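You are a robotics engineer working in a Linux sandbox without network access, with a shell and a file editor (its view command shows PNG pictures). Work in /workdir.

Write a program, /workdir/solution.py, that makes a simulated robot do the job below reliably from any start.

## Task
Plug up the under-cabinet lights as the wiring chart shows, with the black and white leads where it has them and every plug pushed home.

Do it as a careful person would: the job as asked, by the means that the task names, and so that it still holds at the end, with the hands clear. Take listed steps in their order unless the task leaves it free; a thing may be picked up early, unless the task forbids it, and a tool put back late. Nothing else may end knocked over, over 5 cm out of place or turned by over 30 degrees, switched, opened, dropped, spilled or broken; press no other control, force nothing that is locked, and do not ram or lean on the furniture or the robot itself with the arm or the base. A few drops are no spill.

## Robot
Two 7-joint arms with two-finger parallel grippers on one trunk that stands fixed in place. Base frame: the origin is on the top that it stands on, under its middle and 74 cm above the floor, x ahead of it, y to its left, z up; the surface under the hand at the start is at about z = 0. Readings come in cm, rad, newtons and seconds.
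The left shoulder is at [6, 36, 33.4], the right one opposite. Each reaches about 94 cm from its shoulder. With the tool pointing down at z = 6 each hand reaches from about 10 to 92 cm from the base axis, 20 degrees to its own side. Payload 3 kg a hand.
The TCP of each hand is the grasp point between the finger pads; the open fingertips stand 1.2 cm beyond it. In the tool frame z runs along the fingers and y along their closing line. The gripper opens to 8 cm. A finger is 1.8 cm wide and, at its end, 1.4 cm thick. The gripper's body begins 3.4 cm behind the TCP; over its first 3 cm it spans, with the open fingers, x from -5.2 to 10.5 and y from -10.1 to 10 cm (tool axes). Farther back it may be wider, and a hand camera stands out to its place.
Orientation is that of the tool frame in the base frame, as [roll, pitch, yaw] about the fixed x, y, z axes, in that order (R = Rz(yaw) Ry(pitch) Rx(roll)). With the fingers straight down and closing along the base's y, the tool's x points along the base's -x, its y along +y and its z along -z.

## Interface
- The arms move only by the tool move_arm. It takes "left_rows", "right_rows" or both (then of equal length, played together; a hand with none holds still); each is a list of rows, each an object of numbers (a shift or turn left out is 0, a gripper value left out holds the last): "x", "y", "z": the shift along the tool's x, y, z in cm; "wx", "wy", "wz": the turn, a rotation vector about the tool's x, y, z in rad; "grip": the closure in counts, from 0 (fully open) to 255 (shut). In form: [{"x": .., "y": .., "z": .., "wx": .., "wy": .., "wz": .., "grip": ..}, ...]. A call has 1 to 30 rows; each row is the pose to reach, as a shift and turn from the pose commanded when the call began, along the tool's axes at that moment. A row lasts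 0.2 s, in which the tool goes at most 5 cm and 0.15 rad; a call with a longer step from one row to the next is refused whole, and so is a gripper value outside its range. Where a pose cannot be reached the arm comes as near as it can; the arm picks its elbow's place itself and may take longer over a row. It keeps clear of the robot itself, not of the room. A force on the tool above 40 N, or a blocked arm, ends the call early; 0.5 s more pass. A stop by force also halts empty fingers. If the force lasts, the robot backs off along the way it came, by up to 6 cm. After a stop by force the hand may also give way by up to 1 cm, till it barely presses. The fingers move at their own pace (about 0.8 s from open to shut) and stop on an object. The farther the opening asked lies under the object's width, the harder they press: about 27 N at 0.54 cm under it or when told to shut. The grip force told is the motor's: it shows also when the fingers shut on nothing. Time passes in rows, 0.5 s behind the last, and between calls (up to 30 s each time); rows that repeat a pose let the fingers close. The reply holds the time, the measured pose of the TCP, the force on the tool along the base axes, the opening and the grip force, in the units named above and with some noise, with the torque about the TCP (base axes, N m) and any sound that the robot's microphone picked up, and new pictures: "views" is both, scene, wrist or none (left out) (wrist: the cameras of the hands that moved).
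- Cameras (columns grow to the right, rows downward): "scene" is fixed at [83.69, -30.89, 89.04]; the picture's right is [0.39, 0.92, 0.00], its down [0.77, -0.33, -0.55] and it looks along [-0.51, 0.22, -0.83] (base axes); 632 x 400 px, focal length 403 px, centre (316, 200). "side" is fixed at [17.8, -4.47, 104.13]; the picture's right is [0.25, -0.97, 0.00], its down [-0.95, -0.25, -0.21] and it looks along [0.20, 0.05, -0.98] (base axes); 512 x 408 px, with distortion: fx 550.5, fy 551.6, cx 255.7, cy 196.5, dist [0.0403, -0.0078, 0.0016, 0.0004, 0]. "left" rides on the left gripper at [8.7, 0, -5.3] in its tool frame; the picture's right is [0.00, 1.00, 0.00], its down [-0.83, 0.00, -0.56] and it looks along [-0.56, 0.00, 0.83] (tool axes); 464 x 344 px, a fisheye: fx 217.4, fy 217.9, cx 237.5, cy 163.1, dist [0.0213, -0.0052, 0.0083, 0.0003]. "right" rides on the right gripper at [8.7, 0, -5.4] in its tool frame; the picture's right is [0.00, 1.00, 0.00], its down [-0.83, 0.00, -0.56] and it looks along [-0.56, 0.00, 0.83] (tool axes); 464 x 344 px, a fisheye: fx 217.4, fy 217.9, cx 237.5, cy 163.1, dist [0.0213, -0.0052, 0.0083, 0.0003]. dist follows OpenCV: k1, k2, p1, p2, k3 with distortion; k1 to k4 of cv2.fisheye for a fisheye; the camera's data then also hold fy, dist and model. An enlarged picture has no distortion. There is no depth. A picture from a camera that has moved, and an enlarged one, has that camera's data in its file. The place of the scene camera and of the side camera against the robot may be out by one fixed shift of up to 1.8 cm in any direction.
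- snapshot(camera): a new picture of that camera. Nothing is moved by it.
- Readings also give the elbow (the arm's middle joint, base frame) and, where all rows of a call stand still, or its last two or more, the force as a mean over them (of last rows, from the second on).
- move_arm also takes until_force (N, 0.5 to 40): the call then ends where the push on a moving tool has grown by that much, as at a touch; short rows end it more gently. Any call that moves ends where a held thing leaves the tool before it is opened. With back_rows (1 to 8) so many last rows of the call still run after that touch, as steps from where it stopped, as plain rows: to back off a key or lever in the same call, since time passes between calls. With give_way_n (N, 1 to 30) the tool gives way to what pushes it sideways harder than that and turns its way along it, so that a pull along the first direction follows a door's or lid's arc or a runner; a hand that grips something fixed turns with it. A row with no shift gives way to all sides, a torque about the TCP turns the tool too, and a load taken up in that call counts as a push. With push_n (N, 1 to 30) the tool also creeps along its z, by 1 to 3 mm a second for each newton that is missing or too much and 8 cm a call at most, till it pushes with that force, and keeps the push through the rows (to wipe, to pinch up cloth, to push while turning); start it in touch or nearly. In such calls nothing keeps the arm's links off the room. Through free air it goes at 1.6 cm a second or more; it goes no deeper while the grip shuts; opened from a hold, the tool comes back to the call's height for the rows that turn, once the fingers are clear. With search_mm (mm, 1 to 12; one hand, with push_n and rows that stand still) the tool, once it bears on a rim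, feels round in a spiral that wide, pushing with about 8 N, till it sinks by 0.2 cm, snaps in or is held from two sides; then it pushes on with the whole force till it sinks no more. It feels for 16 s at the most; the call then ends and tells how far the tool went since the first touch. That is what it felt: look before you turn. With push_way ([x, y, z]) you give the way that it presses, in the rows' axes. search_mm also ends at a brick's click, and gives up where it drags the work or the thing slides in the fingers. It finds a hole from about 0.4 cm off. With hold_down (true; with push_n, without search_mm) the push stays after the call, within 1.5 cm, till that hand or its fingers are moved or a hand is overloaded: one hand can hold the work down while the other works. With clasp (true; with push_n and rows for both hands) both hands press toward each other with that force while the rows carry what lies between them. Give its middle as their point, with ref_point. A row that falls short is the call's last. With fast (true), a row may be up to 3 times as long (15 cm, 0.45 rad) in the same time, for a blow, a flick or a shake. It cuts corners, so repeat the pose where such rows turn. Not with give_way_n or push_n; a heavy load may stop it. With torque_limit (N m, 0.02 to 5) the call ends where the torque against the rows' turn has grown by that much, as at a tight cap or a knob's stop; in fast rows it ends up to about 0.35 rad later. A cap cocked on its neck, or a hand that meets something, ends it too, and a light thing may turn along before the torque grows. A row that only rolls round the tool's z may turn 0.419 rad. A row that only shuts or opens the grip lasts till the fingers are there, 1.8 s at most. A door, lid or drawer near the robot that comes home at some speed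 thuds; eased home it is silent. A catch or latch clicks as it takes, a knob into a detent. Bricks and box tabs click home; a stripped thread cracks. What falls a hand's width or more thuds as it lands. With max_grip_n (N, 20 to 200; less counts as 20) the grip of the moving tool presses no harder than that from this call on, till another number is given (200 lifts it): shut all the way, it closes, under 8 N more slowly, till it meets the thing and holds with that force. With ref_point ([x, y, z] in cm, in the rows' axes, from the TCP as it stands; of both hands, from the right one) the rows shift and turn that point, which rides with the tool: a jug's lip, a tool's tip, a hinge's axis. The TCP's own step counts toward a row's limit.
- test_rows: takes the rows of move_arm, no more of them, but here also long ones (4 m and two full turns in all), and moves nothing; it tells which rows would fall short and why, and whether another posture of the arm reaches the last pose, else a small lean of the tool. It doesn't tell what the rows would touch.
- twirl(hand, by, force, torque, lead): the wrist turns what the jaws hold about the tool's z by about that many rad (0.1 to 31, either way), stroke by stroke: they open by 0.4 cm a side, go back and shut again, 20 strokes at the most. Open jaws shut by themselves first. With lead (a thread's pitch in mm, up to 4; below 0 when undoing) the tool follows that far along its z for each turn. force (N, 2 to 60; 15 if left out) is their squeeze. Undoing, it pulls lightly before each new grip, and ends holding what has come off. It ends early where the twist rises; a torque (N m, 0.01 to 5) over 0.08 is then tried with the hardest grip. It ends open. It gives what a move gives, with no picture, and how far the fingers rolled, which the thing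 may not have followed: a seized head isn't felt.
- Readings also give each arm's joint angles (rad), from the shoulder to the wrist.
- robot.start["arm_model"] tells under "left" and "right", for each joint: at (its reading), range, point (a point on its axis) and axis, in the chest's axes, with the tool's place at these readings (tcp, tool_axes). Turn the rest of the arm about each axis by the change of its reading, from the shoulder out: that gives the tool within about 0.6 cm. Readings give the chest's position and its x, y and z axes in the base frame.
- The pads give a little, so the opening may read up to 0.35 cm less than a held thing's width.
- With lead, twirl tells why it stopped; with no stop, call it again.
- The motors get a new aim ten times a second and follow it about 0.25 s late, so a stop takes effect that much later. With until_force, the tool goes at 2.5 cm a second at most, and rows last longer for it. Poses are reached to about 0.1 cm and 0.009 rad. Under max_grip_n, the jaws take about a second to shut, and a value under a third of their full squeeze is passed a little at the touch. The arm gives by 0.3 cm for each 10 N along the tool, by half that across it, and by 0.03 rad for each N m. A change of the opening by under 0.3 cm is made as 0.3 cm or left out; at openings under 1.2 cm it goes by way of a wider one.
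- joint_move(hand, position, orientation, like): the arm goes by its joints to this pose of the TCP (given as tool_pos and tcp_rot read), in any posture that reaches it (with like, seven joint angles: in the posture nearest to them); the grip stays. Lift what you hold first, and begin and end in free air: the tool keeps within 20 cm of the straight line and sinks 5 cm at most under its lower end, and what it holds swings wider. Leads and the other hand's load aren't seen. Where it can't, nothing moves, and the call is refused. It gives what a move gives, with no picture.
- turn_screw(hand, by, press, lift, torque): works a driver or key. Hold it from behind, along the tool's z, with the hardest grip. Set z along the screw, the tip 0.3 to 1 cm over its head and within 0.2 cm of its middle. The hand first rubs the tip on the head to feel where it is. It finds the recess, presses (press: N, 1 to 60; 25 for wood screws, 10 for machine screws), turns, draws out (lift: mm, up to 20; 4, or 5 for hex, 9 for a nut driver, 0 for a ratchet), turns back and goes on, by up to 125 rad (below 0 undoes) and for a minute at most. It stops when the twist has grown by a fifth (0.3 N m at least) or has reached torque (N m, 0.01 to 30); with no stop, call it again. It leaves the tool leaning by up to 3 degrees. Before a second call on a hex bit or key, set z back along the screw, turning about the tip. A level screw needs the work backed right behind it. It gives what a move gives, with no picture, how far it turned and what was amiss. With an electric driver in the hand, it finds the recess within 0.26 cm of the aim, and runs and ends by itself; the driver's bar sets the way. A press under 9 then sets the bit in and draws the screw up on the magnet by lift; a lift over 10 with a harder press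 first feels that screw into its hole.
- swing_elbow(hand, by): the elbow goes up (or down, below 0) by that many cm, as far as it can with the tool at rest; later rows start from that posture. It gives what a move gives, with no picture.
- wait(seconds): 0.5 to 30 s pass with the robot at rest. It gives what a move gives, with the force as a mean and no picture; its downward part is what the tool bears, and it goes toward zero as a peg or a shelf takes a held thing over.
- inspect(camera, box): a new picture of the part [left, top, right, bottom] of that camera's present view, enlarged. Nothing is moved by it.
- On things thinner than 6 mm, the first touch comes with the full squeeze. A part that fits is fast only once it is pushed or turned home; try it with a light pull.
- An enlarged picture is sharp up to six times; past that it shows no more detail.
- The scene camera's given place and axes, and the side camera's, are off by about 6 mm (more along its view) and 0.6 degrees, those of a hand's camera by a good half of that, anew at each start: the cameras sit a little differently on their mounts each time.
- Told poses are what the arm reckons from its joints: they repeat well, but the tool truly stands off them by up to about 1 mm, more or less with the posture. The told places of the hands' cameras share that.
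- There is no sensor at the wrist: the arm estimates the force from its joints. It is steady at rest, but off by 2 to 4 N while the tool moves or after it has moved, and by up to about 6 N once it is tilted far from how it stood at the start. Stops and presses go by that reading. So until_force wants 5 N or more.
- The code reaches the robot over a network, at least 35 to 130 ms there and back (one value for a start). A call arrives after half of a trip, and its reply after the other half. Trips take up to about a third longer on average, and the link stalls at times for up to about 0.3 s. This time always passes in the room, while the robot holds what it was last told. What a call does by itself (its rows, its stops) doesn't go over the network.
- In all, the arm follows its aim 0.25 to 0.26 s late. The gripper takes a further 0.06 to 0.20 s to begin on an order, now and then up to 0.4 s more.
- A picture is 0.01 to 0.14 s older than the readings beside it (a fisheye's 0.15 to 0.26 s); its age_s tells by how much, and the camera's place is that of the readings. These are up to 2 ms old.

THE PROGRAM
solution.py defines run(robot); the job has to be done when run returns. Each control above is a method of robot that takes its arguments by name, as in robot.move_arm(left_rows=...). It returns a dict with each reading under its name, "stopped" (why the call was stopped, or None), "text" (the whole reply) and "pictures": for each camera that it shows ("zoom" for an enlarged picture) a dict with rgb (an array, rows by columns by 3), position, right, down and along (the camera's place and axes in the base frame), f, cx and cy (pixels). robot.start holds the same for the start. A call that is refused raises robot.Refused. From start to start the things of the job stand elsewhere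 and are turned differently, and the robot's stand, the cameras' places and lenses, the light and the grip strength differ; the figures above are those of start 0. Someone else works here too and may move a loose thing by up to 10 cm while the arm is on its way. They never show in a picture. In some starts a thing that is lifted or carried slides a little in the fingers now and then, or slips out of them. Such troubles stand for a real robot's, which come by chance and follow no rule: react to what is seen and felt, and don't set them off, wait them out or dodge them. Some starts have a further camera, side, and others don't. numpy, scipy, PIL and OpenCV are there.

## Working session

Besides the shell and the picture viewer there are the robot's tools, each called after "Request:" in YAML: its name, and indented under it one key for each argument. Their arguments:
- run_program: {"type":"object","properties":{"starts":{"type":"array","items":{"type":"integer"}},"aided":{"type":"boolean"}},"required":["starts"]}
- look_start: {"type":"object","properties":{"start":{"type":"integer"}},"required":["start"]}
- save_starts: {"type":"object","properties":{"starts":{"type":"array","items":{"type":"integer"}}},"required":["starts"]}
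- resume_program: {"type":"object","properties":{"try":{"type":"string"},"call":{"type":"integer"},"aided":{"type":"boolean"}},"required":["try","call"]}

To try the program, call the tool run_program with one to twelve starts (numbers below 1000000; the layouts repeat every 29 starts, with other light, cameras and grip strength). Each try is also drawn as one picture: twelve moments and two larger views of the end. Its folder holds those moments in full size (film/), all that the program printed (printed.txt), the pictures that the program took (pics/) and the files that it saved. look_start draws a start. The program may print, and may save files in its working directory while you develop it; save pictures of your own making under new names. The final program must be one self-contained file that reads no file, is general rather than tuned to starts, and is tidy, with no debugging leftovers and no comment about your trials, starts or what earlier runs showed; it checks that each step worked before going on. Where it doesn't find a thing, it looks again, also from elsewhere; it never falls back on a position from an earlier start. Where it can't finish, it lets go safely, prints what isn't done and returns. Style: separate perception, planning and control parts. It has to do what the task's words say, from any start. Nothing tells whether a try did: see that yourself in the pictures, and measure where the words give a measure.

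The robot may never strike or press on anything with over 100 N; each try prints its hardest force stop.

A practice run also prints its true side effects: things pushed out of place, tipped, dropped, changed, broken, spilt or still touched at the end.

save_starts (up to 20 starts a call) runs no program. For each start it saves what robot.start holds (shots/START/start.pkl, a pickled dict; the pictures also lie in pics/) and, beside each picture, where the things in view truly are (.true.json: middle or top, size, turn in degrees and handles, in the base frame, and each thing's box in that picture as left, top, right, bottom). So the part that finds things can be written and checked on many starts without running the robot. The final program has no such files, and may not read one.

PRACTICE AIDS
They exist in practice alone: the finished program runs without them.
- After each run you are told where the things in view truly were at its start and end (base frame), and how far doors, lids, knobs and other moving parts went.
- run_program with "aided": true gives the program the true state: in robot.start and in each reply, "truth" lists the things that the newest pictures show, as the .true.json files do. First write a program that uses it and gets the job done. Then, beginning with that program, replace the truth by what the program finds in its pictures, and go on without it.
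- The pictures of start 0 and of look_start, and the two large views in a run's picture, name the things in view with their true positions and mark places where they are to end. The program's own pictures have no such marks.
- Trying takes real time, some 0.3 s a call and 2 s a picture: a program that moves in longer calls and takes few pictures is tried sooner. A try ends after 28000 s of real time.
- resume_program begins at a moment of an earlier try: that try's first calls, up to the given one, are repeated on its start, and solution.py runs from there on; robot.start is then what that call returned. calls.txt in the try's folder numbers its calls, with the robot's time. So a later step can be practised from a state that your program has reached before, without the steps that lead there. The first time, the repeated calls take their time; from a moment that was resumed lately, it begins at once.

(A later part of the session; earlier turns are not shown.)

```bash
cd /workdir && cat src/p1_base.py src/p2_view.py src/p3_rail.py
```

```text
"""Plug up the under-cabinet lights as the wiring chart shows.

Lengths are in cm, angles in rad, forces in N; places are in the base frame unless a name says
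otherwise. The file has three parts: perception (pictures to facts), planning (facts to the
next step) and control (steps to calls of the robot).
"""
import contextlib
import itertools
from dataclasses import dataclass

import cv2
import numpy as np
from scipy import ndimage
from scipy.optimize import linear_sum_assignment
from scipy.spatial import cKDTree
from scipy.spatial.transform import Rotation

# ======================================================================================
# The hardware
# ======================================================================================

# The sockets from the supply's end of the rail on, and how far along the rail they sit.
SOCKETS = ("SUPPLY OUT", "DIMMER IN", "DIMMER OUT", "PUCK 1", "SPLITTER IN", "SPLITTER A",
           "SPLITTER B", "SPLITTER C", "PUCK 2", "LIGHT BAR IN", "LIGHT BAR LINK", "PUCK 3")
SOCKET_ALONG = np.array([0.0, 8.5, 13.5, 21.5, 29.8, 34.6, 39.4, 44.2, 52.5, 61.0, 69.0, 77.5])
SOCKET_Z = 3.5
SOCKET_RADIUS = 0.3
BOARD_TOP = 1.5
DEVICE_TOP = 5.25
KNOB_TOP = 6.4

# The chart draws the sockets in the same order. In units in which its row of pucks has this length,
# the wires lie between these corners, counted from the first puck. It leans at one of these angles.
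PUCK_ROW = 21.0
CHART_WIRES = np.array([[-9.0, 5.2], [22.0, 14.0]])
CHART_LEANS = np.radians([62.0, 70.0, 54.0, 78.0, 46.0])

# A plug: half the length and half the width of its body, its pin and its strain relief.
PLUG_HALF = 1.4
PLUG_SIDE = 0.65
PLUG_CHAMFER = 0.2
ON_EDGE = np.pi / 4
PIN_LENGTH = 1.0
PIN_RADIUS = 0.25
RELIEF_LENGTH = 1.0
RELIEF_RADII = (0.42, 0.27)
CORD_RADIUS = 0.18
CORD_LENGTH = 37.5
STUB_LENGTH = 8.0
WORST_LEAD = 45.0

# The gripper, in its tool frame.
FINGER_TIP = 1.2
FINGER_HALF_WIDTH = 0.9
FINGER_THICKNESS = 1.4
FULL_GAP = 8.0
PLUG_GAPS = (1.0, 1.65)
CORD_GAPS = (0.06, 0.55)

# The arm: where its wrist lies from the TCP, and how near to the shoulder and how far from it;
# how far inward the hand points in the middle of the last joint's range, and how far it may twist from there.
WRIST_BACK = 21.0
WRIST_ASIDE = 8.8
WRIST_RANGE = (21.5, 66.0)
TWIST_MIDDLE = np.pi / 4
MOST_TWIST = 2.4
BASE_RADIUS = 8.5

# Heights taken for narrow and for broad things that lie about, and heights to move at.
LOW_THING = 3.0
TALL_THING = 8.0
DRAG_HEIGHT = 0.5
CARRY_HEIGHT = 7.0
TRAVEL_HEIGHT = 11.0

# Places for the hand's camera, each tried when the one before didn't show what was looked for.
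FINGER_VIEWPOINTS = ((24.0, 22.0, 30.0), (20.0, 16.0, 34.0), (28.0, 30.0, 34.0))
RAIL_VIEWPOINTS = ((22.0, 22.0, 30.0), (14.0, 22.0, 36.0), (30.0, 22.0, 34.0))
CHART_VIEWPOINTS = ((28.0, 0.0, 42.0), (30.0, 15.0, 48.0), (30.0, -15.0, 48.0), (18.0, 0.0, 52.0))
TABLE_VIEWPOINTS = ((29.0, 0.0, 62.0), (25.0, 10.0, 62.0), (32.0, -10.0, 62.0))
MOST_STEPS = 45

UP = np.array([0.0, 0.0, 1.0])
TOOL_DOWN = np.diag([-1.0, 1.0, -1.0])


def rotation(vector):
    return Rotation.from_rotvec(vector).as_matrix()


def heading(yaw):
    return np.array([np.cos(yaw), np.sin(yaw), 0.0])


def bearing(way):
    return np.arctan2(way[1], way[0])


def wrap(angle):
    return (angle + np.pi) % (2 * np.pi) - np.pi


def unit(vectors):
    return vectors / np.maximum(np.linalg.norm(vectors, axis=-1, keepdims=True), 1e-9)


def turned(yaw, pitch=0.0):
    """Axes whose x points to this yaw and dips by this pitch."""
    return rotation([0.0, 0.0, yaw]) @ rotation([0.0, pitch, 0.0])


@dataclass
class Pose:
    """A frame: its origin, and its axes as the columns of a matrix."""
    position: np.ndarray
    axes: np.ndarray

    @property
    def yaw(self):
        return bearing(self.axes[:, 0])

    def apply(self, points):
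        return np.asarray(points) @ self.axes.T + self.position

    def local(self, points):
        return (np.asarray(points) - self.position) @ self.axes

    def then(self, inner):
        return Pose(self.apply(inner.position), self.axes @ inner.axes)

    def inverse(self):
        return Pose(-self.position @ self.axes, self.axes.T)

    def shifted(self, shift):
        return Pose(self.position + shift, self.axes)

    def at_height(self, height):
        return self.shifted((height - self.position[2]) * UP)

    def stepped(self, change):
        """This pose after a shift and a turn, six numbers in its own axes."""
        return self.then(Pose(np.asarray(change[:3], float), rotation(change[3:])))

    def step_to(self, other):
        way = self.inverse().then(other)
        return np.r_[way.position, Rotation.from_matrix(way.axes).as_rotvec()]


# ======================================================================================
# Perception: pictures and edges
# ======================================================================================

@dataclass
class View:
    """An enlarged (pinhole) picture and the pose of the camera that took it."""
    rgb: np.ndarray
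    camera: Pose
    focal: float
    centre: np.ndarray

    def project(self, points):
        seen = self.camera.local(points)
        return self.focal * seen[..., :2] / np.maximum(seen[..., 2:], 1e-3) + self.centre

    def rays(self, pixels):
        flat = (np.asarray(pixels, float) - self.centre) / self.focal
        return np.concatenate([flat, np.ones_like(flat[..., :1])], -1) @ self.camera.axes.T

    def on_plane(self, pixels, point, normal=UP):
        rays = self.rays(pixels)
        depth = (point - self.camera.position) @ normal / (rays @ normal)
        return self.camera.position + rays * depth[..., None]

    def margin(self, pixels):
        """How far pixels lie inside the picture."""
        size = np.array(self.rgb.shape[1::-1]) - 1
        return np.minimum(pixels, size - pixels).min(-1)

    def placed(self, camera):
        return View(self.rgb, camera, self.focal, self.centre)


def flatten(views, low, high, cell, height):
    """Pictures from one place as one that looks straight down: a map of the plane at a height.

    Columns run along x and rows along y, from `low` to `high`; what no picture shows is black.
    """
    eye = views[0].camera.position
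    flat = View(None, Pose(eye, np.diag([1.0, 1.0, -1.0])), (eye[2] - height) / cell,
                (eye[:2] - low) / cell)
    size = np.round((np.asarray(high) - low) / cell).astype(int)
    places = flat.on_plane(np.stack(np.meshgrid(*map(np.arange, size)), -1), height * UP)
    total, weight = np.zeros(places.shape, np.float32), np.zeros(places.shape[:2], np.float32)
    for view in views:
        pixels = view.project(places).astype(np.float32)
        share = np.clip(view.margin(pixels), 0, 30).astype(np.float32)
        total += share[..., None] * cv2.remap(view.rgb.astype(np.float32), pixels, None,
                                              cv2.INTER_CUBIC, borderMode=cv2.BORDER_REPLICATE)
        weight += share
    flat.rgb = np.clip(total / np.maximum(weight, 1e-6)[..., None], 0, 255)
    return flat


def sample(image, pixels, outside=None):
    """An image's values between its pixels, which are given as (column, row)."""
    mode = "nearest" if outside is None else "constant"
    return ndimage.map_coordinates(image, [pixels[..., 1], pixels[..., 0]], order=1, mode=mode,
                                   cval=outside or 0.0)


def blur(image, sigma):
    return cv2.GaussianBlur(image.astype(np.float32), (0, 0), sigma)


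def disc(diameter):
    size = 2 * int(diameter / 2) + 1
    return cv2.getStructuringElement(cv2.MORPH_ELLIPSE, (size, size))


def peaks(image, apart, least):
    """The (column, row) of the image's local maxima over `least`, the highest first."""
    rows, columns = np.nonzero((image == cv2.dilate(image, disc(2 * apart))) & (image > least))
    return np.stack([columns, rows], -1)[np.argsort(-image[rows, columns])]


def neighbours(image, radius):
    """Copies of an image that show, at each pixel, the values on a ring round it."""
    return [np.roll(image, np.round(radius * heading(angle)[:2]).astype(int), (0, 1))
            for angle in np.linspace(0, 2 * np.pi, 12, endpoint=False)]


def log_grey(rgb, sigma=1.0):
    return np.log(blur(rgb.mean(-1), sigma) + 8.0)


def edge_points(view, starts, ends, inside, count):
    """Pixels along straight edges, and their normals, which point away from `inside`."""
    first, last, inner = view.project(starts), view.project(ends), view.project(inside)
    normals = unit((last - first)[:, ::-1] * [1.0, -1.0])
    normals *= np.sign(np.sum(normals * (first - inner), -1, keepdims=True))
    share = (np.arange(count) + 0.5)[None, :, None] / count
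    pixels = first[:, None] + share * (last - first)[:, None]
    return pixels.reshape(-1, 2), np.repeat(normals, count, 0)


def rise_across(images, pixels, normals):
    """The steepest rise that any of these images has along the normals."""
    return np.max([sample(image, pixels + normals) - sample(image, pixels - normals) for image in images], 0) / 2


def best_start(images, outline, starts, reach, cap):
    """Of these parameters, those whose outline, shifted in the picture, lies best on edges where
    an image rises outward; and that shift."""
    steps = np.arange(-reach, reach + 1, 2.0)
    shifts = np.stack(np.meshgrid(steps, steps), -1).reshape(-1, 1, 2)
    images, scores = [blur(image, 1.2) for image in images], []
    for start in starts:
        pixels, normals = outline(start)
        scores.append(np.clip(rise_across(images, pixels + shifts, normals), -cap, cap).sum(1))
    start, shift = np.unravel_index(np.argmax(scores), np.shape(scores))
    return starts[start], shifts[shift, 0]


def find_edges(images, pixels, normals, reach):
    """For each pixel, the offset along its normal at which an image rises most, and that rise."""
    offsets = np.arange(-reach, reach + 0.25, 0.5)
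    probes = pixels[:, None] + offsets[None, :, None] * normals[:, None]
    sideways = 1.5 * normals[:, None, ::-1] * [1.0, -1.0]
    rises = sum(rise_across(images, probes + k * sideways, normals[:, None]) for k in (-1, 0, 1)) / 3
    peak = (rises * (1 - 0.5 * (offsets / reach) ** 2)).argmax(1)
    found = (peak > 0) & (peak < len(offsets) - 1)
    near = np.exp(-0.5 * ((offsets - offsets[peak][:, None]) / 2.0) ** 2) * np.maximum(rises, 0) ** 2
    offset = near @ offsets / np.maximum(near.sum(1), 1e-12)
    return offset, np.where(found, rises[np.arange(len(peak)), peak], 0.0)


def fit_outline(images, outline, guess, spread, reaches, min_rise, start=None):
    """Fit the parameters of outline(parameters) -> (pixels, normals) to the edges of images.

    `spread` is how far each parameter may be expected to lie from the guess, `start` is what
    best_start gave. Returns the parameters and, for each point, whether it lies on an edge.
    """
    guess, spread = np.asarray(guess, float), np.asarray(spread, float)
    parameters, shift = start or (guess, np.zeros(2))
    for reach in reaches:
        pixels, normals = outline(parameters)
        offsets, rises = find_edges(images, pixels + shift, normals, reach)
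        moved = [outline(parameters + 1e-4 * step)[0] for step in np.diag(spread)]
        slopes = np.stack([np.sum((there - pixels) * normals, -1) / 1e-4 for there in moved], -1)
        wanted, strength = offsets + normals @ shift, np.clip(rises / min_rise - 0.5, 0, 1)
        misses = offsets
        for _ in range(4):
            weights = strength / (1 + (misses / (0.3 * reach)) ** 2) ** 2 / 4
            change = np.linalg.solve(slopes.T @ (weights[:, None] * slopes) + np.eye(len(guess)),
                                     slopes.T @ (weights * wanted) - (parameters - guess) / spread)
            misses = wanted - slopes @ change
        parameters, shift = parameters + change * spread, np.zeros(2)
    return parameters, (rises > min_rise) & (np.abs(misses) < 0.5 * reaches[-1])


# ======================================================================================
# Perception: the hand's camera and the rail
# ======================================================================================

def pad_edges(gap):
    """Edges of the dark finger pads in the tool frame: their starts, ends and a point inside."""
    tip, rear, step, far = np.array([[0.80, 0.95, 1.10], [0.85, 0.94, -0.65],
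                                     [0.86, 0.81, -0.47], [-0.85, 0.80, -0.48]])
    out = np.array([0.0, 1.0, 0.0])
    starts = [tip - 0.55 * out, tip + 0.1 * (rear - tip), step + 0.12 * (far - step), far - 0.45 * out]
    ends = [tip - 0.1 * out, tip + 0.9 * (rear - tip), step + 0.9 * (far - step), far - 0.08 * out]
    inside = 4 * [(rear + step) / 2 - 0.4 * out]
    halves = [np.array(points) + out * gap / 2 for points in (starts, ends, inside)]
    return [np.vstack([half, half * [1.0, -1.0, 1.0]]) for half in halves]


def find_mount(view, gap):
    """Where the camera truly sits on the tool, from a picture of the pads in the tool frame."""
    def mount(change):
        return Pose(view.camera.position + change[:3], rotation(change[3:]) @ view.camera.axes)

    def outline(change):
        return edge_points(view.placed(mount(change)), *pad_edges(gap), 8)

    images = [log_grey(view.rgb)]
    depths = np.outer(np.linspace(-1.2, 1.2, 9), np.r_[view.camera.axes[:, 2], 0.0, 0.0, 0.0])
    start = best_start(images, outline, depths, int(0.1 * view.focal), 0.15)
    change, on_edge = fit_outline(images, outline, np.zeros(6), 3 * [0.25] + 3 * [0.004],
                                  (8, 6, 4, 4), 0.04, start)
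    return mount(change) if on_edge.mean() > 0.7 else None


@dataclass
class Rail:
    """The rail's frame has x into the sockets and y toward the supply, whose socket is its origin."""
    pose: Pose

    def mouth(self, socket):
        return self.pose.apply([0.0, -SOCKET_ALONG[socket], 0.0])

    def covers(self, points):
        x, y, _ = self.pose.local(points).T
        return (x > -1.0) & (y > -SOCKET_ALONG[-1] - 6.0) & (y < 7.0)

    def seat(self, socket):
        """The pose of a plug that is home in a socket."""
        return Pose(self.mouth(socket) - PLUG_HALF * self.pose.axes[:, 0], self.pose.axes)


def find_holes(view):
    """The places of small round dark spots on a light ground, were they at the sockets' height."""
    cell = 0.08
    frame = np.array([[0, 0], [0, 1], [1, 0], [1, 1]]) * view.rgb.shape[1::-1]
    bounds, eye = view.on_plane(frame, SOCKET_Z * UP)[:, :2], view.camera.position[:2]
    flat = flatten([view], np.maximum(bounds.min(0), eye - 45), np.minimum(bounds.max(0), eye + 45),
                   cell, SOCKET_Z)
    grey = log_grey(flat.rgb, 1.2)
    spots = peaks(blur(np.min(neighbours(grey, 0.62 / cell), 0) - grey, 1.0), 1.0 / cell, 0.35)
    return flat.on_plane(spots[:40], SOCKET_Z * UP)


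def find_rail(holes):
    """The rail whose row of sockets explains most of these holes, if it explains enough."""
    if len(holes) < 2:
        return None
    tree, best = cKDTree(holes), None
    for first, second in itertools.permutations(holes, 2):
        length = np.linalg.norm(second - first)
        way = (second - first) / max(length, 1e-6)
        if length < 12 or np.cross(way, first)[2] < 0:
            continue
        for start in np.nonzero(np.abs(SOCKET_ALONG - SOCKET_ALONG[:, None] - length) < 0.5)[0]:
            misses, nearest = tree.query(first + (SOCKET_ALONG - SOCKET_ALONG[start])[:, None] * way)
            score = np.sum(np.maximum(1 - (misses / 0.6) ** 2, 0))
            if best is None or score > best[0]:
                best = score, misses < 0.6, nearest
    if best is None or best[1].sum() < 8:
        return None
    way, origin = np.polyfit(SOCKET_ALONG[best[1]], holes[best[2][best[1]]], 1)
    middle = SOCKET_ALONG[best[1]].mean()
    return Rail(Pose(origin + middle * (way - unit(way)), turned(np.arctan2(way[0], -way[1]))))
```

```bash
cd /workdir && cat src/p4_table.py src/p5_close.py
```

```text
# ======================================================================================
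# Perception: the leads on the table
# ======================================================================================

@dataclass(eq=False)
class Plug:
    """A plug's frame has its origin in the middle of the body and x along the pin."""
    colour: str
    pose: Pose
    socket: int = None
    doubt: float = 0.0

    def distance(self, other):
        tail = [-PLUG_HALF, 0.0, 0.0]
        return np.linalg.norm(self.pose.apply([tail, [PLUG_HALF, 0.0, 0.0]])
                              - other.apply([tail, [PLUG_HALF, 0.0, 0.0]]), axis=1).mean()


@dataclass
class Lead:
    """Two plugs and the cord from the first to the second. The lower its cost, the likelier it is."""
    plugs: tuple
    cord: np.ndarray
    cost: float

    @property
    def colour(self):
        return self.plugs[0].colour

    @property
    def loose(self):
        return all(plug.socket is None for plug in self.plugs)


class TableMap:
    """A flattened view of the table, and how sure it is that a pixel shows a white thing, a black
    thing or anything but the table. The table is told by its tint, which shadows keep."""

    def __init__(self, views, low, high, cell):
        self.view, self.cell = flatten(views, low, high, cell, PLUG_SIDE), cell
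        self.seen = cv2.erode(np.uint8(self.view.rgb.max(-1) > 0), disc(7), borderValue=0) > 0
        light = np.log(blur(self.view.rgb, 0.8) + 8.0)
        tint = blur(light[..., 0] - light[..., 2], 0.7)
        table_tint = np.percentile(tint[self.seen], 60)
        bare = self.seen & (np.abs(tint - table_tint) < 0.3 * table_tint)
        table = self.spread(light, bare)
        pale = 1 - tint / np.maximum(table[..., 0] - table[..., 2], 0.1)
        self.thing = np.clip(np.abs(pale) / 0.35 - 0.3, 0, 1) * self.seen
        contrast = light - table
        self.colour = {"white": np.clip(contrast[..., 2] / 0.65, 0, 1) * self.thing,
                       "black": np.clip(-contrast[..., 0] / 0.65, 0, 1) * (0.5 + 0.5 * self.thing) * self.seen}
        solid = cv2.morphologyEx(np.uint8(self.thing > 0.6), cv2.MORPH_CLOSE, disc(0.35 / cell))
        self.bulky = cv2.morphologyEx(solid, cv2.MORPH_OPEN, disc(3.1 / cell)) > 0

    def add_bulk(self, middle, radius):
        rows, columns = np.indices(self.bulky.shape)
        column, row = self.view.project(middle)
        self.bulky |= np.hypot(columns - column, rows - row) < radius / self.cell

    def spread(self, image, known):
        """The mean of the known pixels round each pixel."""
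        size = image.shape[1::-1]
        coarse = tuple(max(int(side * self.cell), 2) for side in size)
        total, weight = [blur(cv2.resize(np.float32(part), coarse, interpolation=cv2.INTER_AREA), 3.0)
                         for part in (image * known[..., None], known)]
        mean = (total + 0.01 * np.median(image[known], 0)) / (weight[..., None] + 0.01)
        return cv2.resize(np.float32(mean), size)

    def at(self, image, points, outside=0.0):
        return sample(np.float32(image), self.view.project(points), outside)


def plug_kernel(yaw, cell):
    """Weights that answer to a plug's body: set within it, against beside it and at its shoulders."""
    reach = int(2.8 / cell)
    x, y = np.meshgrid(*2 * [np.arange(-reach, reach + 1) * cell])
    along, across = np.abs(x * np.cos(yaw) + y * np.sin(yaw)), np.abs(y * np.cos(yaw) - x * np.sin(yaw))

    def patch(middle_along, half_along, middle_across, half_across):
        weights = (np.clip((half_along - np.abs(along - middle_along)) / cell + 0.5, 0, 1)
                   * np.clip((half_across - np.abs(across - middle_across)) / cell + 0.5, 0, 1))
        return weights / weights.sum()

    return np.float32(0.4 * patch(0.0, 1.3, 0.0, 0.3) + 0.6 * patch(0.0, 1.3, 0.45, 0.15)
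                      - 0.3 * patch(0.0, 1.3, 1.1, 0.25) - 0.4 * patch(2.1, 0.4, 0.7, 0.25))


def find_plugs(table, colour, rail):
    """What may be loose plugs of a colour, each once for either way that it may point."""
    uncrossed = cv2.morphologyEx(np.float32(table.colour[colour]), cv2.MORPH_CLOSE, disc(0.8 / table.cell))
    image = np.float32(np.maximum(uncrossed * table.thing, table.colour[colour] * (0.2 + 0.8 * table.thing)))
    yaws = np.arange(36) * np.pi / 36
    scores = np.stack([cv2.filter2D(image, -1, plug_kernel(yaw, table.cell)) for yaw in yaws])
    score, plugs = scores.max(0) * ~table.bulky, []
    for column, row in peaks(score, 0.9 / table.cell, 0.45)[:24]:
        middle = table.view.on_plane([column, row], PLUG_SIDE * UP)
        if rail.covers(middle):
            continue
        for yaw in yaws[scores[:, row, column].argmax()] + np.array([0.0, np.pi]):
            pose = Pose(middle, turned(yaw))
            ahead = np.outer(np.linspace(2.7, 4.2, 8), [1.0, 0.0, 0.0])
            cord_ahead = table.at(table.colour[colour], pose.apply(ahead)).mean()
            doubt = 12 * max(0.8 - score[row, column], 0.0) + 2 * cord_ahead
            plugs.append(Plug(colour, pose, doubt=doubt))
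    return plugs


def cord_end(table, plug):
    """Where a plug's cord begins in the map, in cm, and the way that it runs from there: x, y, way."""
    base, behind = table.view.project(plug.pose.apply([[-1.7, 0.0, 0.0], [-2.7, 0.0, 0.0]])) * table.cell
    return np.r_[base, bearing(behind - base)]


def varied(states, costs):
    """The indices of the cheapest states (x, y, way), the best first, with few that are alike."""
    def cheapest(indices, size):
        cells = np.round(states[indices] / size) @ [1.0, 2e3, 4e6]
        return np.sort(np.unique(cells, return_index=True)[1])

    order = np.argsort(costs)
    distinct = order[cheapest(order, [0.2, 0.2, 0.15])]
    return distinct[np.union1d(np.arange(len(distinct))[:100], cheapest(distinct, [0.4, 0.4, 0.35])[:250])]


def follow_cord(table, plug, others):
    """Follow a plug's cord by a beam search over smooth curves. Gives a lead for each of the other
    plugs that such a curve runs into after about a lead's length, and the cord's first stretch
    with its cost."""
    step, turns = 0.5, np.array([-0.4, -0.27, -0.17, -0.1, -0.04, 0.0, 0.04, 0.1, 0.17, 0.27, 0.4])
    own = table.colour[plug.colour]
    hidden = np.maximum(0.6 * table.thing, 0.7 * ~table.seen)
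    targets = np.reshape([cord_end(table, other) for other in others], (-1, 3))

    def value(image, places):
        pixels = np.clip(np.round(places / table.cell).astype(int), 0, np.array(image.shape[::-1]) - 1)
        return image[pixels[:, 1], pixels[:, 0]]

    def curve(count, state):
        points = []
        for step_places, step_parents in trail[count - 1::-1]:
            points.append(step_places[state])
            state = step_parents[state]
        return table.view.on_plane(np.array(points[::-1]) / table.cell, CORD_RADIUS * UP)

    start = cord_end(table, plug)[None]
    places, ways, bends, costs = start[:, :2], start[:, 2], np.zeros(1), np.zeros(1)
    trail, found, stub = [], {}, None
    for length in np.arange(step, CORD_LENGTH + 7, step):
        parents, turn = np.repeat(np.arange(len(places)), len(turns)), np.tile(turns, len(places))
        ways = ways[parents] + turn
        forward = np.stack([np.cos(ways), np.sin(ways)], -1)
        places, side = places[parents] + step * forward, 0.5 * forward[:, ::-1] * [1.0, -1.0]
        ridge = ((value(own, places) + value(own, places - step / 2 * forward)) / 2
                 - 0.35 * np.minimum(value(own, places + side), value(own, places - side)))
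        support = np.minimum(np.maximum(ridge / 0.85, value(hidden, places)), 1.0)
        costs = costs[parents] + 2.5 * step * (1 - support) + 2 * turn ** 2 + 6 * (turn - bends[parents]) ** 2
        kept = varied(np.column_stack([places, ways]), costs)
        places, ways, bends, costs = places[kept], ways[kept], turn[kept], costs[kept]
        trail.append((places, parents[kept]))
        if length <= STUB_LENGTH:
            stub = curve(len(trail), 0), costs[0]
        if costs[0] > 6 + 0.4 * length:
            break
        if length > CORD_LENGTH - 7:
            misses = (np.sum((places[:, None] - targets[:, :2]) ** 2, -1) / 0.4 ** 2
                      + (wrap(ways[:, None] + np.pi - targets[:, 2]) / 0.35) ** 2)
            totals = costs[:, None] + misses + ((length - CORD_LENGTH) / 1.4) ** 2
            for other, state in enumerate(totals.argmin(0)):
                if totals[state, other] < found.get(other, [WORST_LEAD])[0]:
                    found[other] = totals[state, other], len(trail), state
    return [Lead((plug, others[other]), curve(count, state), cost)
            for other, (cost, count, state) in found.items()], stub


def untraced_lead(plugs, stubs):
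    """Two plugs taken as one lead although only the first stretch of each one's cord is known."""
    (first, first_cost), (second, second_cost) = stubs
    apart = np.linalg.norm(first[-1] - second[-1])
    between = np.linspace(first[-1], second[-1], int(2 * apart) + 2)[1:-1]
    too_far = max(apart + 2 * STUB_LENGTH - CORD_LENGTH, 0.0)
    return Lead(plugs, np.vstack([first, between, second[::-1]]), 28.0 + first_cost + second_cost + 3 * too_far)


def surprise(plugs, earlier):
    """How unlikely it is that two plugs belong together, by where the leads lay before or, if that
    isn't known, by whether the plugs lie side by side."""
    def moved(distance):
        return 4 * distance / (distance + 1.5)

    first, second = plugs
    if not earlier:
        ahead, askew = first.pose.local(second.pose.position)[0], wrap(first.pose.yaw - second.pose.yaw)
        return 2 * moved(abs(ahead) + 4 * abs(askew))
    return min(moved(first.distance(one.pose)) + moved(second.distance(other.pose))
               for lead in earlier for one, other in (lead.plugs, lead.plugs[::-1]))


def best_leads(leads, count, loose):
    """The best set of at most so many leads, and at most so many loose ones, of which no two claim
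    the same plug; and its worth."""
    best, leads = (0.0, []), [lead for lead in leads if count and (loose or not lead.loose)]
    for index, lead in enumerate(leads):
        if count * (WORST_LEAD - lead.cost) <= best[0]:
            break
        free = [other for other in leads[index + 1:]
                if all(np.linalg.norm(one.pose.position - two.pose.position) > 1.0
                       for one in lead.plugs for two in other.plugs)]
        worth, rest = best_leads(free, count - 1, loose - lead.loose)
        if worth + WORST_LEAD - lead.cost > best[0]:
            best = worth + WORST_LEAD - lead.cost, [lead] + rest
    return best


def find_leads(table, wires, rail, seated, earlier):
    """The leads for these wires of one colour, given the plugs that are in sockets, by socket, and
    the leads as they lay before."""
    colour = wires[0].colour
    loose = [plug for plug in find_plugs(table, colour, rail)
             if all(np.linalg.norm(table.view.project(plug.pose.position)
                                   - table.view.project(other.pose.position)) * table.cell > 1.0
                    for other in seated.values())]
    choices = [(plug, loose[index + 1:]) for index, plug in enumerate(loose)]
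    for wire in wires:
        ends = [seated[socket] for socket in wire.sockets if socket in seated]
        choices += [(ends[0], ends[1:]), (ends[1], [])] if len(ends) == 2 else [(end, loose) for end in ends]
    leads, stubs = [], {}
    for plug, others in choices:
        traced, stubs[plug] = follow_cord(table, plug, others)
        leads += traced
    leads += [untraced_lead((plug, other), (stubs[plug], stubs[other])) for plug, others in choices
              for other in others if plug.distance(other.pose) > 1.5]
    earlier = [lead for lead in earlier if lead.colour == colour]
    for lead in leads:
        lead.cost += surprise(lead.plugs, earlier) + sum(plug.doubt for plug in lead.plugs)
    likely = sorted((lead for lead in leads if lead.cost < WORST_LEAD), key=lambda lead: lead.cost)
    return best_leads(likely, len(wires), sum(seated.keys().isdisjoint(wire.sockets) for wire in wires))[1]


# ======================================================================================
# Perception: a plug and a socket from close by
# ======================================================================================

def ring(x, radius, count=16):
    angles = np.linspace(0, 2 * np.pi, count, endpoint=False)
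    return np.column_stack([np.full(count, x), radius * np.cos(angles), radius * np.sin(angles)])


def corners(x, y, z):
    return np.array(list(itertools.product(x, y, z)), float)


def plug_parts(roll):
    """The corners of a plug's convex parts: those whose outline is fitted (body, strain relief and
    the cord's straight beginning), and those that only adjoin them (pin and more cord)."""
    def cone(start, end, radii):
        return np.vstack([ring(start, radii[0]), ring(end, radii[1])])

    half, both = np.array([PLUG_HALF, PLUG_SIDE, PLUG_SIDE]), (-1, 1)
    body = np.vstack([corners(both, both, both) * (half - PLUG_CHAMFER * (1 - axis)) for axis in np.eye(3)])
    tail = -PLUG_HALF - RELIEF_LENGTH
    pin, relief = cone(PLUG_HALF, PLUG_HALF + PIN_LENGTH, 2 * [PIN_RADIUS]), cone(-PLUG_HALF, tail, RELIEF_RADII)
    stub, cord = cone(tail, tail - 0.8, 2 * [CORD_RADIUS]), cone(tail - 0.8, tail - 2.0, 2 * [CORD_RADIUS])
    return [body @ rotation([roll, 0.0, 0.0]), relief, stub], [pin, cord]


def silhouette(view, pose, roll=0.0, covers=()):
    """Points on a plug's outline, in the plug's frame, and their normals in the picture. `covers`
    are the corners of convex things that hide or adjoin the plug. The body's lower rear edge is
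    left out, as it takes on the table's tint."""
    fitted, adjoining = plug_parts(roll)
    shapes = [np.float32(view.project(solid)) for solid in [*map(pose.apply, fitted + adjoining), *covers]]
    points, normals = [], []
    for part, shape in zip(fitted, shapes):
        others = [cv2.convexHull(other) for other in shapes if other is not shape]
        order = cv2.convexHull(shape, returnPoints=False)[:, 0]
        for first, last in zip(order, np.roll(order, -1)):
            if np.all(part[[first, last]][:, [0, 2]] < [-PLUG_SIDE, -RELIEF_RADII[0]]):
                continue
            run = shape[last] - shape[first]
            normal = unit(run[::-1] * [1.0, -1.0])
            normal *= np.sign(normal @ (shape[first] - shape.mean(0)))
            count = int(np.linalg.norm(run) / 4)
            for share in (np.arange(count) + 0.5) / count if count else ():
                beside = tuple(map(float, shape[first] + share * run + 2 * normal))
                if all(cv2.pointPolygonTest(other, beside, True) < -2 for other in others):
                    points.append(part[first] + share * (part[last] - part[first]))
                    normals.append(normal)
    return np.reshape(points, (-1, 3)), np.reshape(normals, (-1, 2))


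def fit_plug(view, shades, guess, roll, spread, starts, reach, covers=()):
    """A plug's pose near a guess, and the share of its outline that the picture bears out: in all,
    at the front and on the poorer flank. The plug is paler than the table, and black or white as
    `shades` allows; its body is rolled by `roll` about the pin. `spread` and `starts` are shifts and
    turns in the plug's frame; `reach` is how far from the guess, in cm, it is looked for."""
    def outline(trial):
        return view.project(guess.stepped(trial).apply(points)), normals

    light = blur(np.log(view.rgb + 8.0), 1.2)
    images = [light[..., 0] - light[..., 2] + {"black": 0.5, "white": -0.5}[shade] * light.mean(-1)
              for shade in shades]
    scale, change = view.focal / view.camera.local(guess.position)[2], np.zeros(6)
    for size in (1.0, 0.3):
        points, normals = silhouette(view, guess.stepped(change), roll, covers)
        if len(points) < 15:
            return guess, 0.0, 0.0, 0.0
        start = best_start(images, outline, change + size * starts, int(size * reach * scale), 0.04)
        change, on_edge = fit_outline(images, outline, np.zeros(6), spread, (6, 4, 4), 0.025, start)
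    pose = guess.stepped(change)
    ahead = unit(view.project(pose.apply([1.0, 0.0, 0.0])) - view.project(pose.position))
    sides = [normals @ way > 0.7 for way in (ahead, ahead[::-1] * [1, -1], ahead[::-1] * [-1, 1])]
    front, *flanks = [on_edge[side].sum() / max(side.sum(), 1) for side in sides]
    return pose, on_edge.mean(), front, min(flanks)


def find_resting_plug(view, plug):
    """The pose of a plug that lies level, flat or on edge, on the table or in a socket; or None."""
    yaws = np.outer(np.linspace(-0.3, 0.3, 9), [0.0, 0.0, 0.0, 0.0, 0.0, 1.0])
    for roll in (0.0, ON_EDGE):
        pose, whole, _, flank = fit_plug(view, [plug.colour], plug.pose, roll, [1.5, 1.5, 0.03, 0.06, 0.04, 0.3],
                                         yaws, 1.2)
        if whole > 0.6 and flank > 0.3:
            return Pose(pose.position, turned(pose.yaw)).at_height(plug.pose.position[2])
    return None


def find_held_plug(view, guess, gap):
    """The pose in the tool frame of a plug between the pads, from a picture in that frame, or None.
    It is first looked for right at the guess, then as far off as it may have slid."""
    pads = [corners((-FINGER_HALF_WIDTH, FINGER_HALF_WIDTH), side * (gap / 2 + np.array([-0.05, FINGER_THICKNESS])),
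                    (-0.7, FINGER_TIP)) for side in (-1, 1)]
    pitches = np.outer(np.linspace(-0.25, 0.25, 21), [0.0, 0.0, 0.0, 0.0, 1.0, 0.0])
    roll = ON_EDGE if gap > 2 * PLUG_SIDE + 0.06 else 0.0
    for size in (0.15, 1.0):
        spread = [0.4 * size, 0.05, 0.25 * size, 0.02, 0.15 * size, 0.02]
        pose, whole, front, flank = fit_plug(view, ["white", "black"], guess, roll, spread, size * pitches,
                                             0.7 * size, pads)
        if whole > 0.6 and front > 0.4 and flank > 0.3:
            return pose
    return None


def find_socket(view, mouth, axes):
    """The ray to the middle of a socket's dark hole near this place, or None."""
    rim = ring(0.0, SOCKET_RADIUS, 32)

    def outline(change):
        pixels = view.project(Pose(mouth, axes).apply(change[2] * rim + [0.0, change[0], change[1]]))
        tangents = np.roll(pixels, 1, 0) - np.roll(pixels, -1, 0)
        normals = unit(tangents[:, ::-1] * [1.0, -1.0])
        return pixels, normals * np.sign(np.sum(normals * (pixels - pixels.mean(0))))

    images, guess = [log_grey(view.rgb)], np.array([0.0, 0.0, 1.0])
    reach = int(0.7 * view.focal / view.camera.local(mouth)[2])
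    change, on_edge = fit_outline(images, outline, guess, [0.5, 0.5, 0.05], (5, 4, 4), 0.015,
                                  best_start(images, outline, [guess], reach, 0.05))
    found = mouth + axes @ [0.0, change[0], change[1]]
    return (view.camera.position, unit(found - view.camera.position)) if on_edge.mean() > 0.65 else None


def meeting_point(rays, guess, spread):
    """The point that best fits these rays (origin, way) and a guess with this spread."""
    weights = [np.diag(1 / np.square(spread))] + [(np.eye(3) - np.outer(way, way)) / 0.05 ** 2 for _, way in rays]
    places = [guess] + [origin for origin, _ in rays]
    return np.linalg.solve(sum(weights), sum(weight @ place for weight, place in zip(weights, places)))
```

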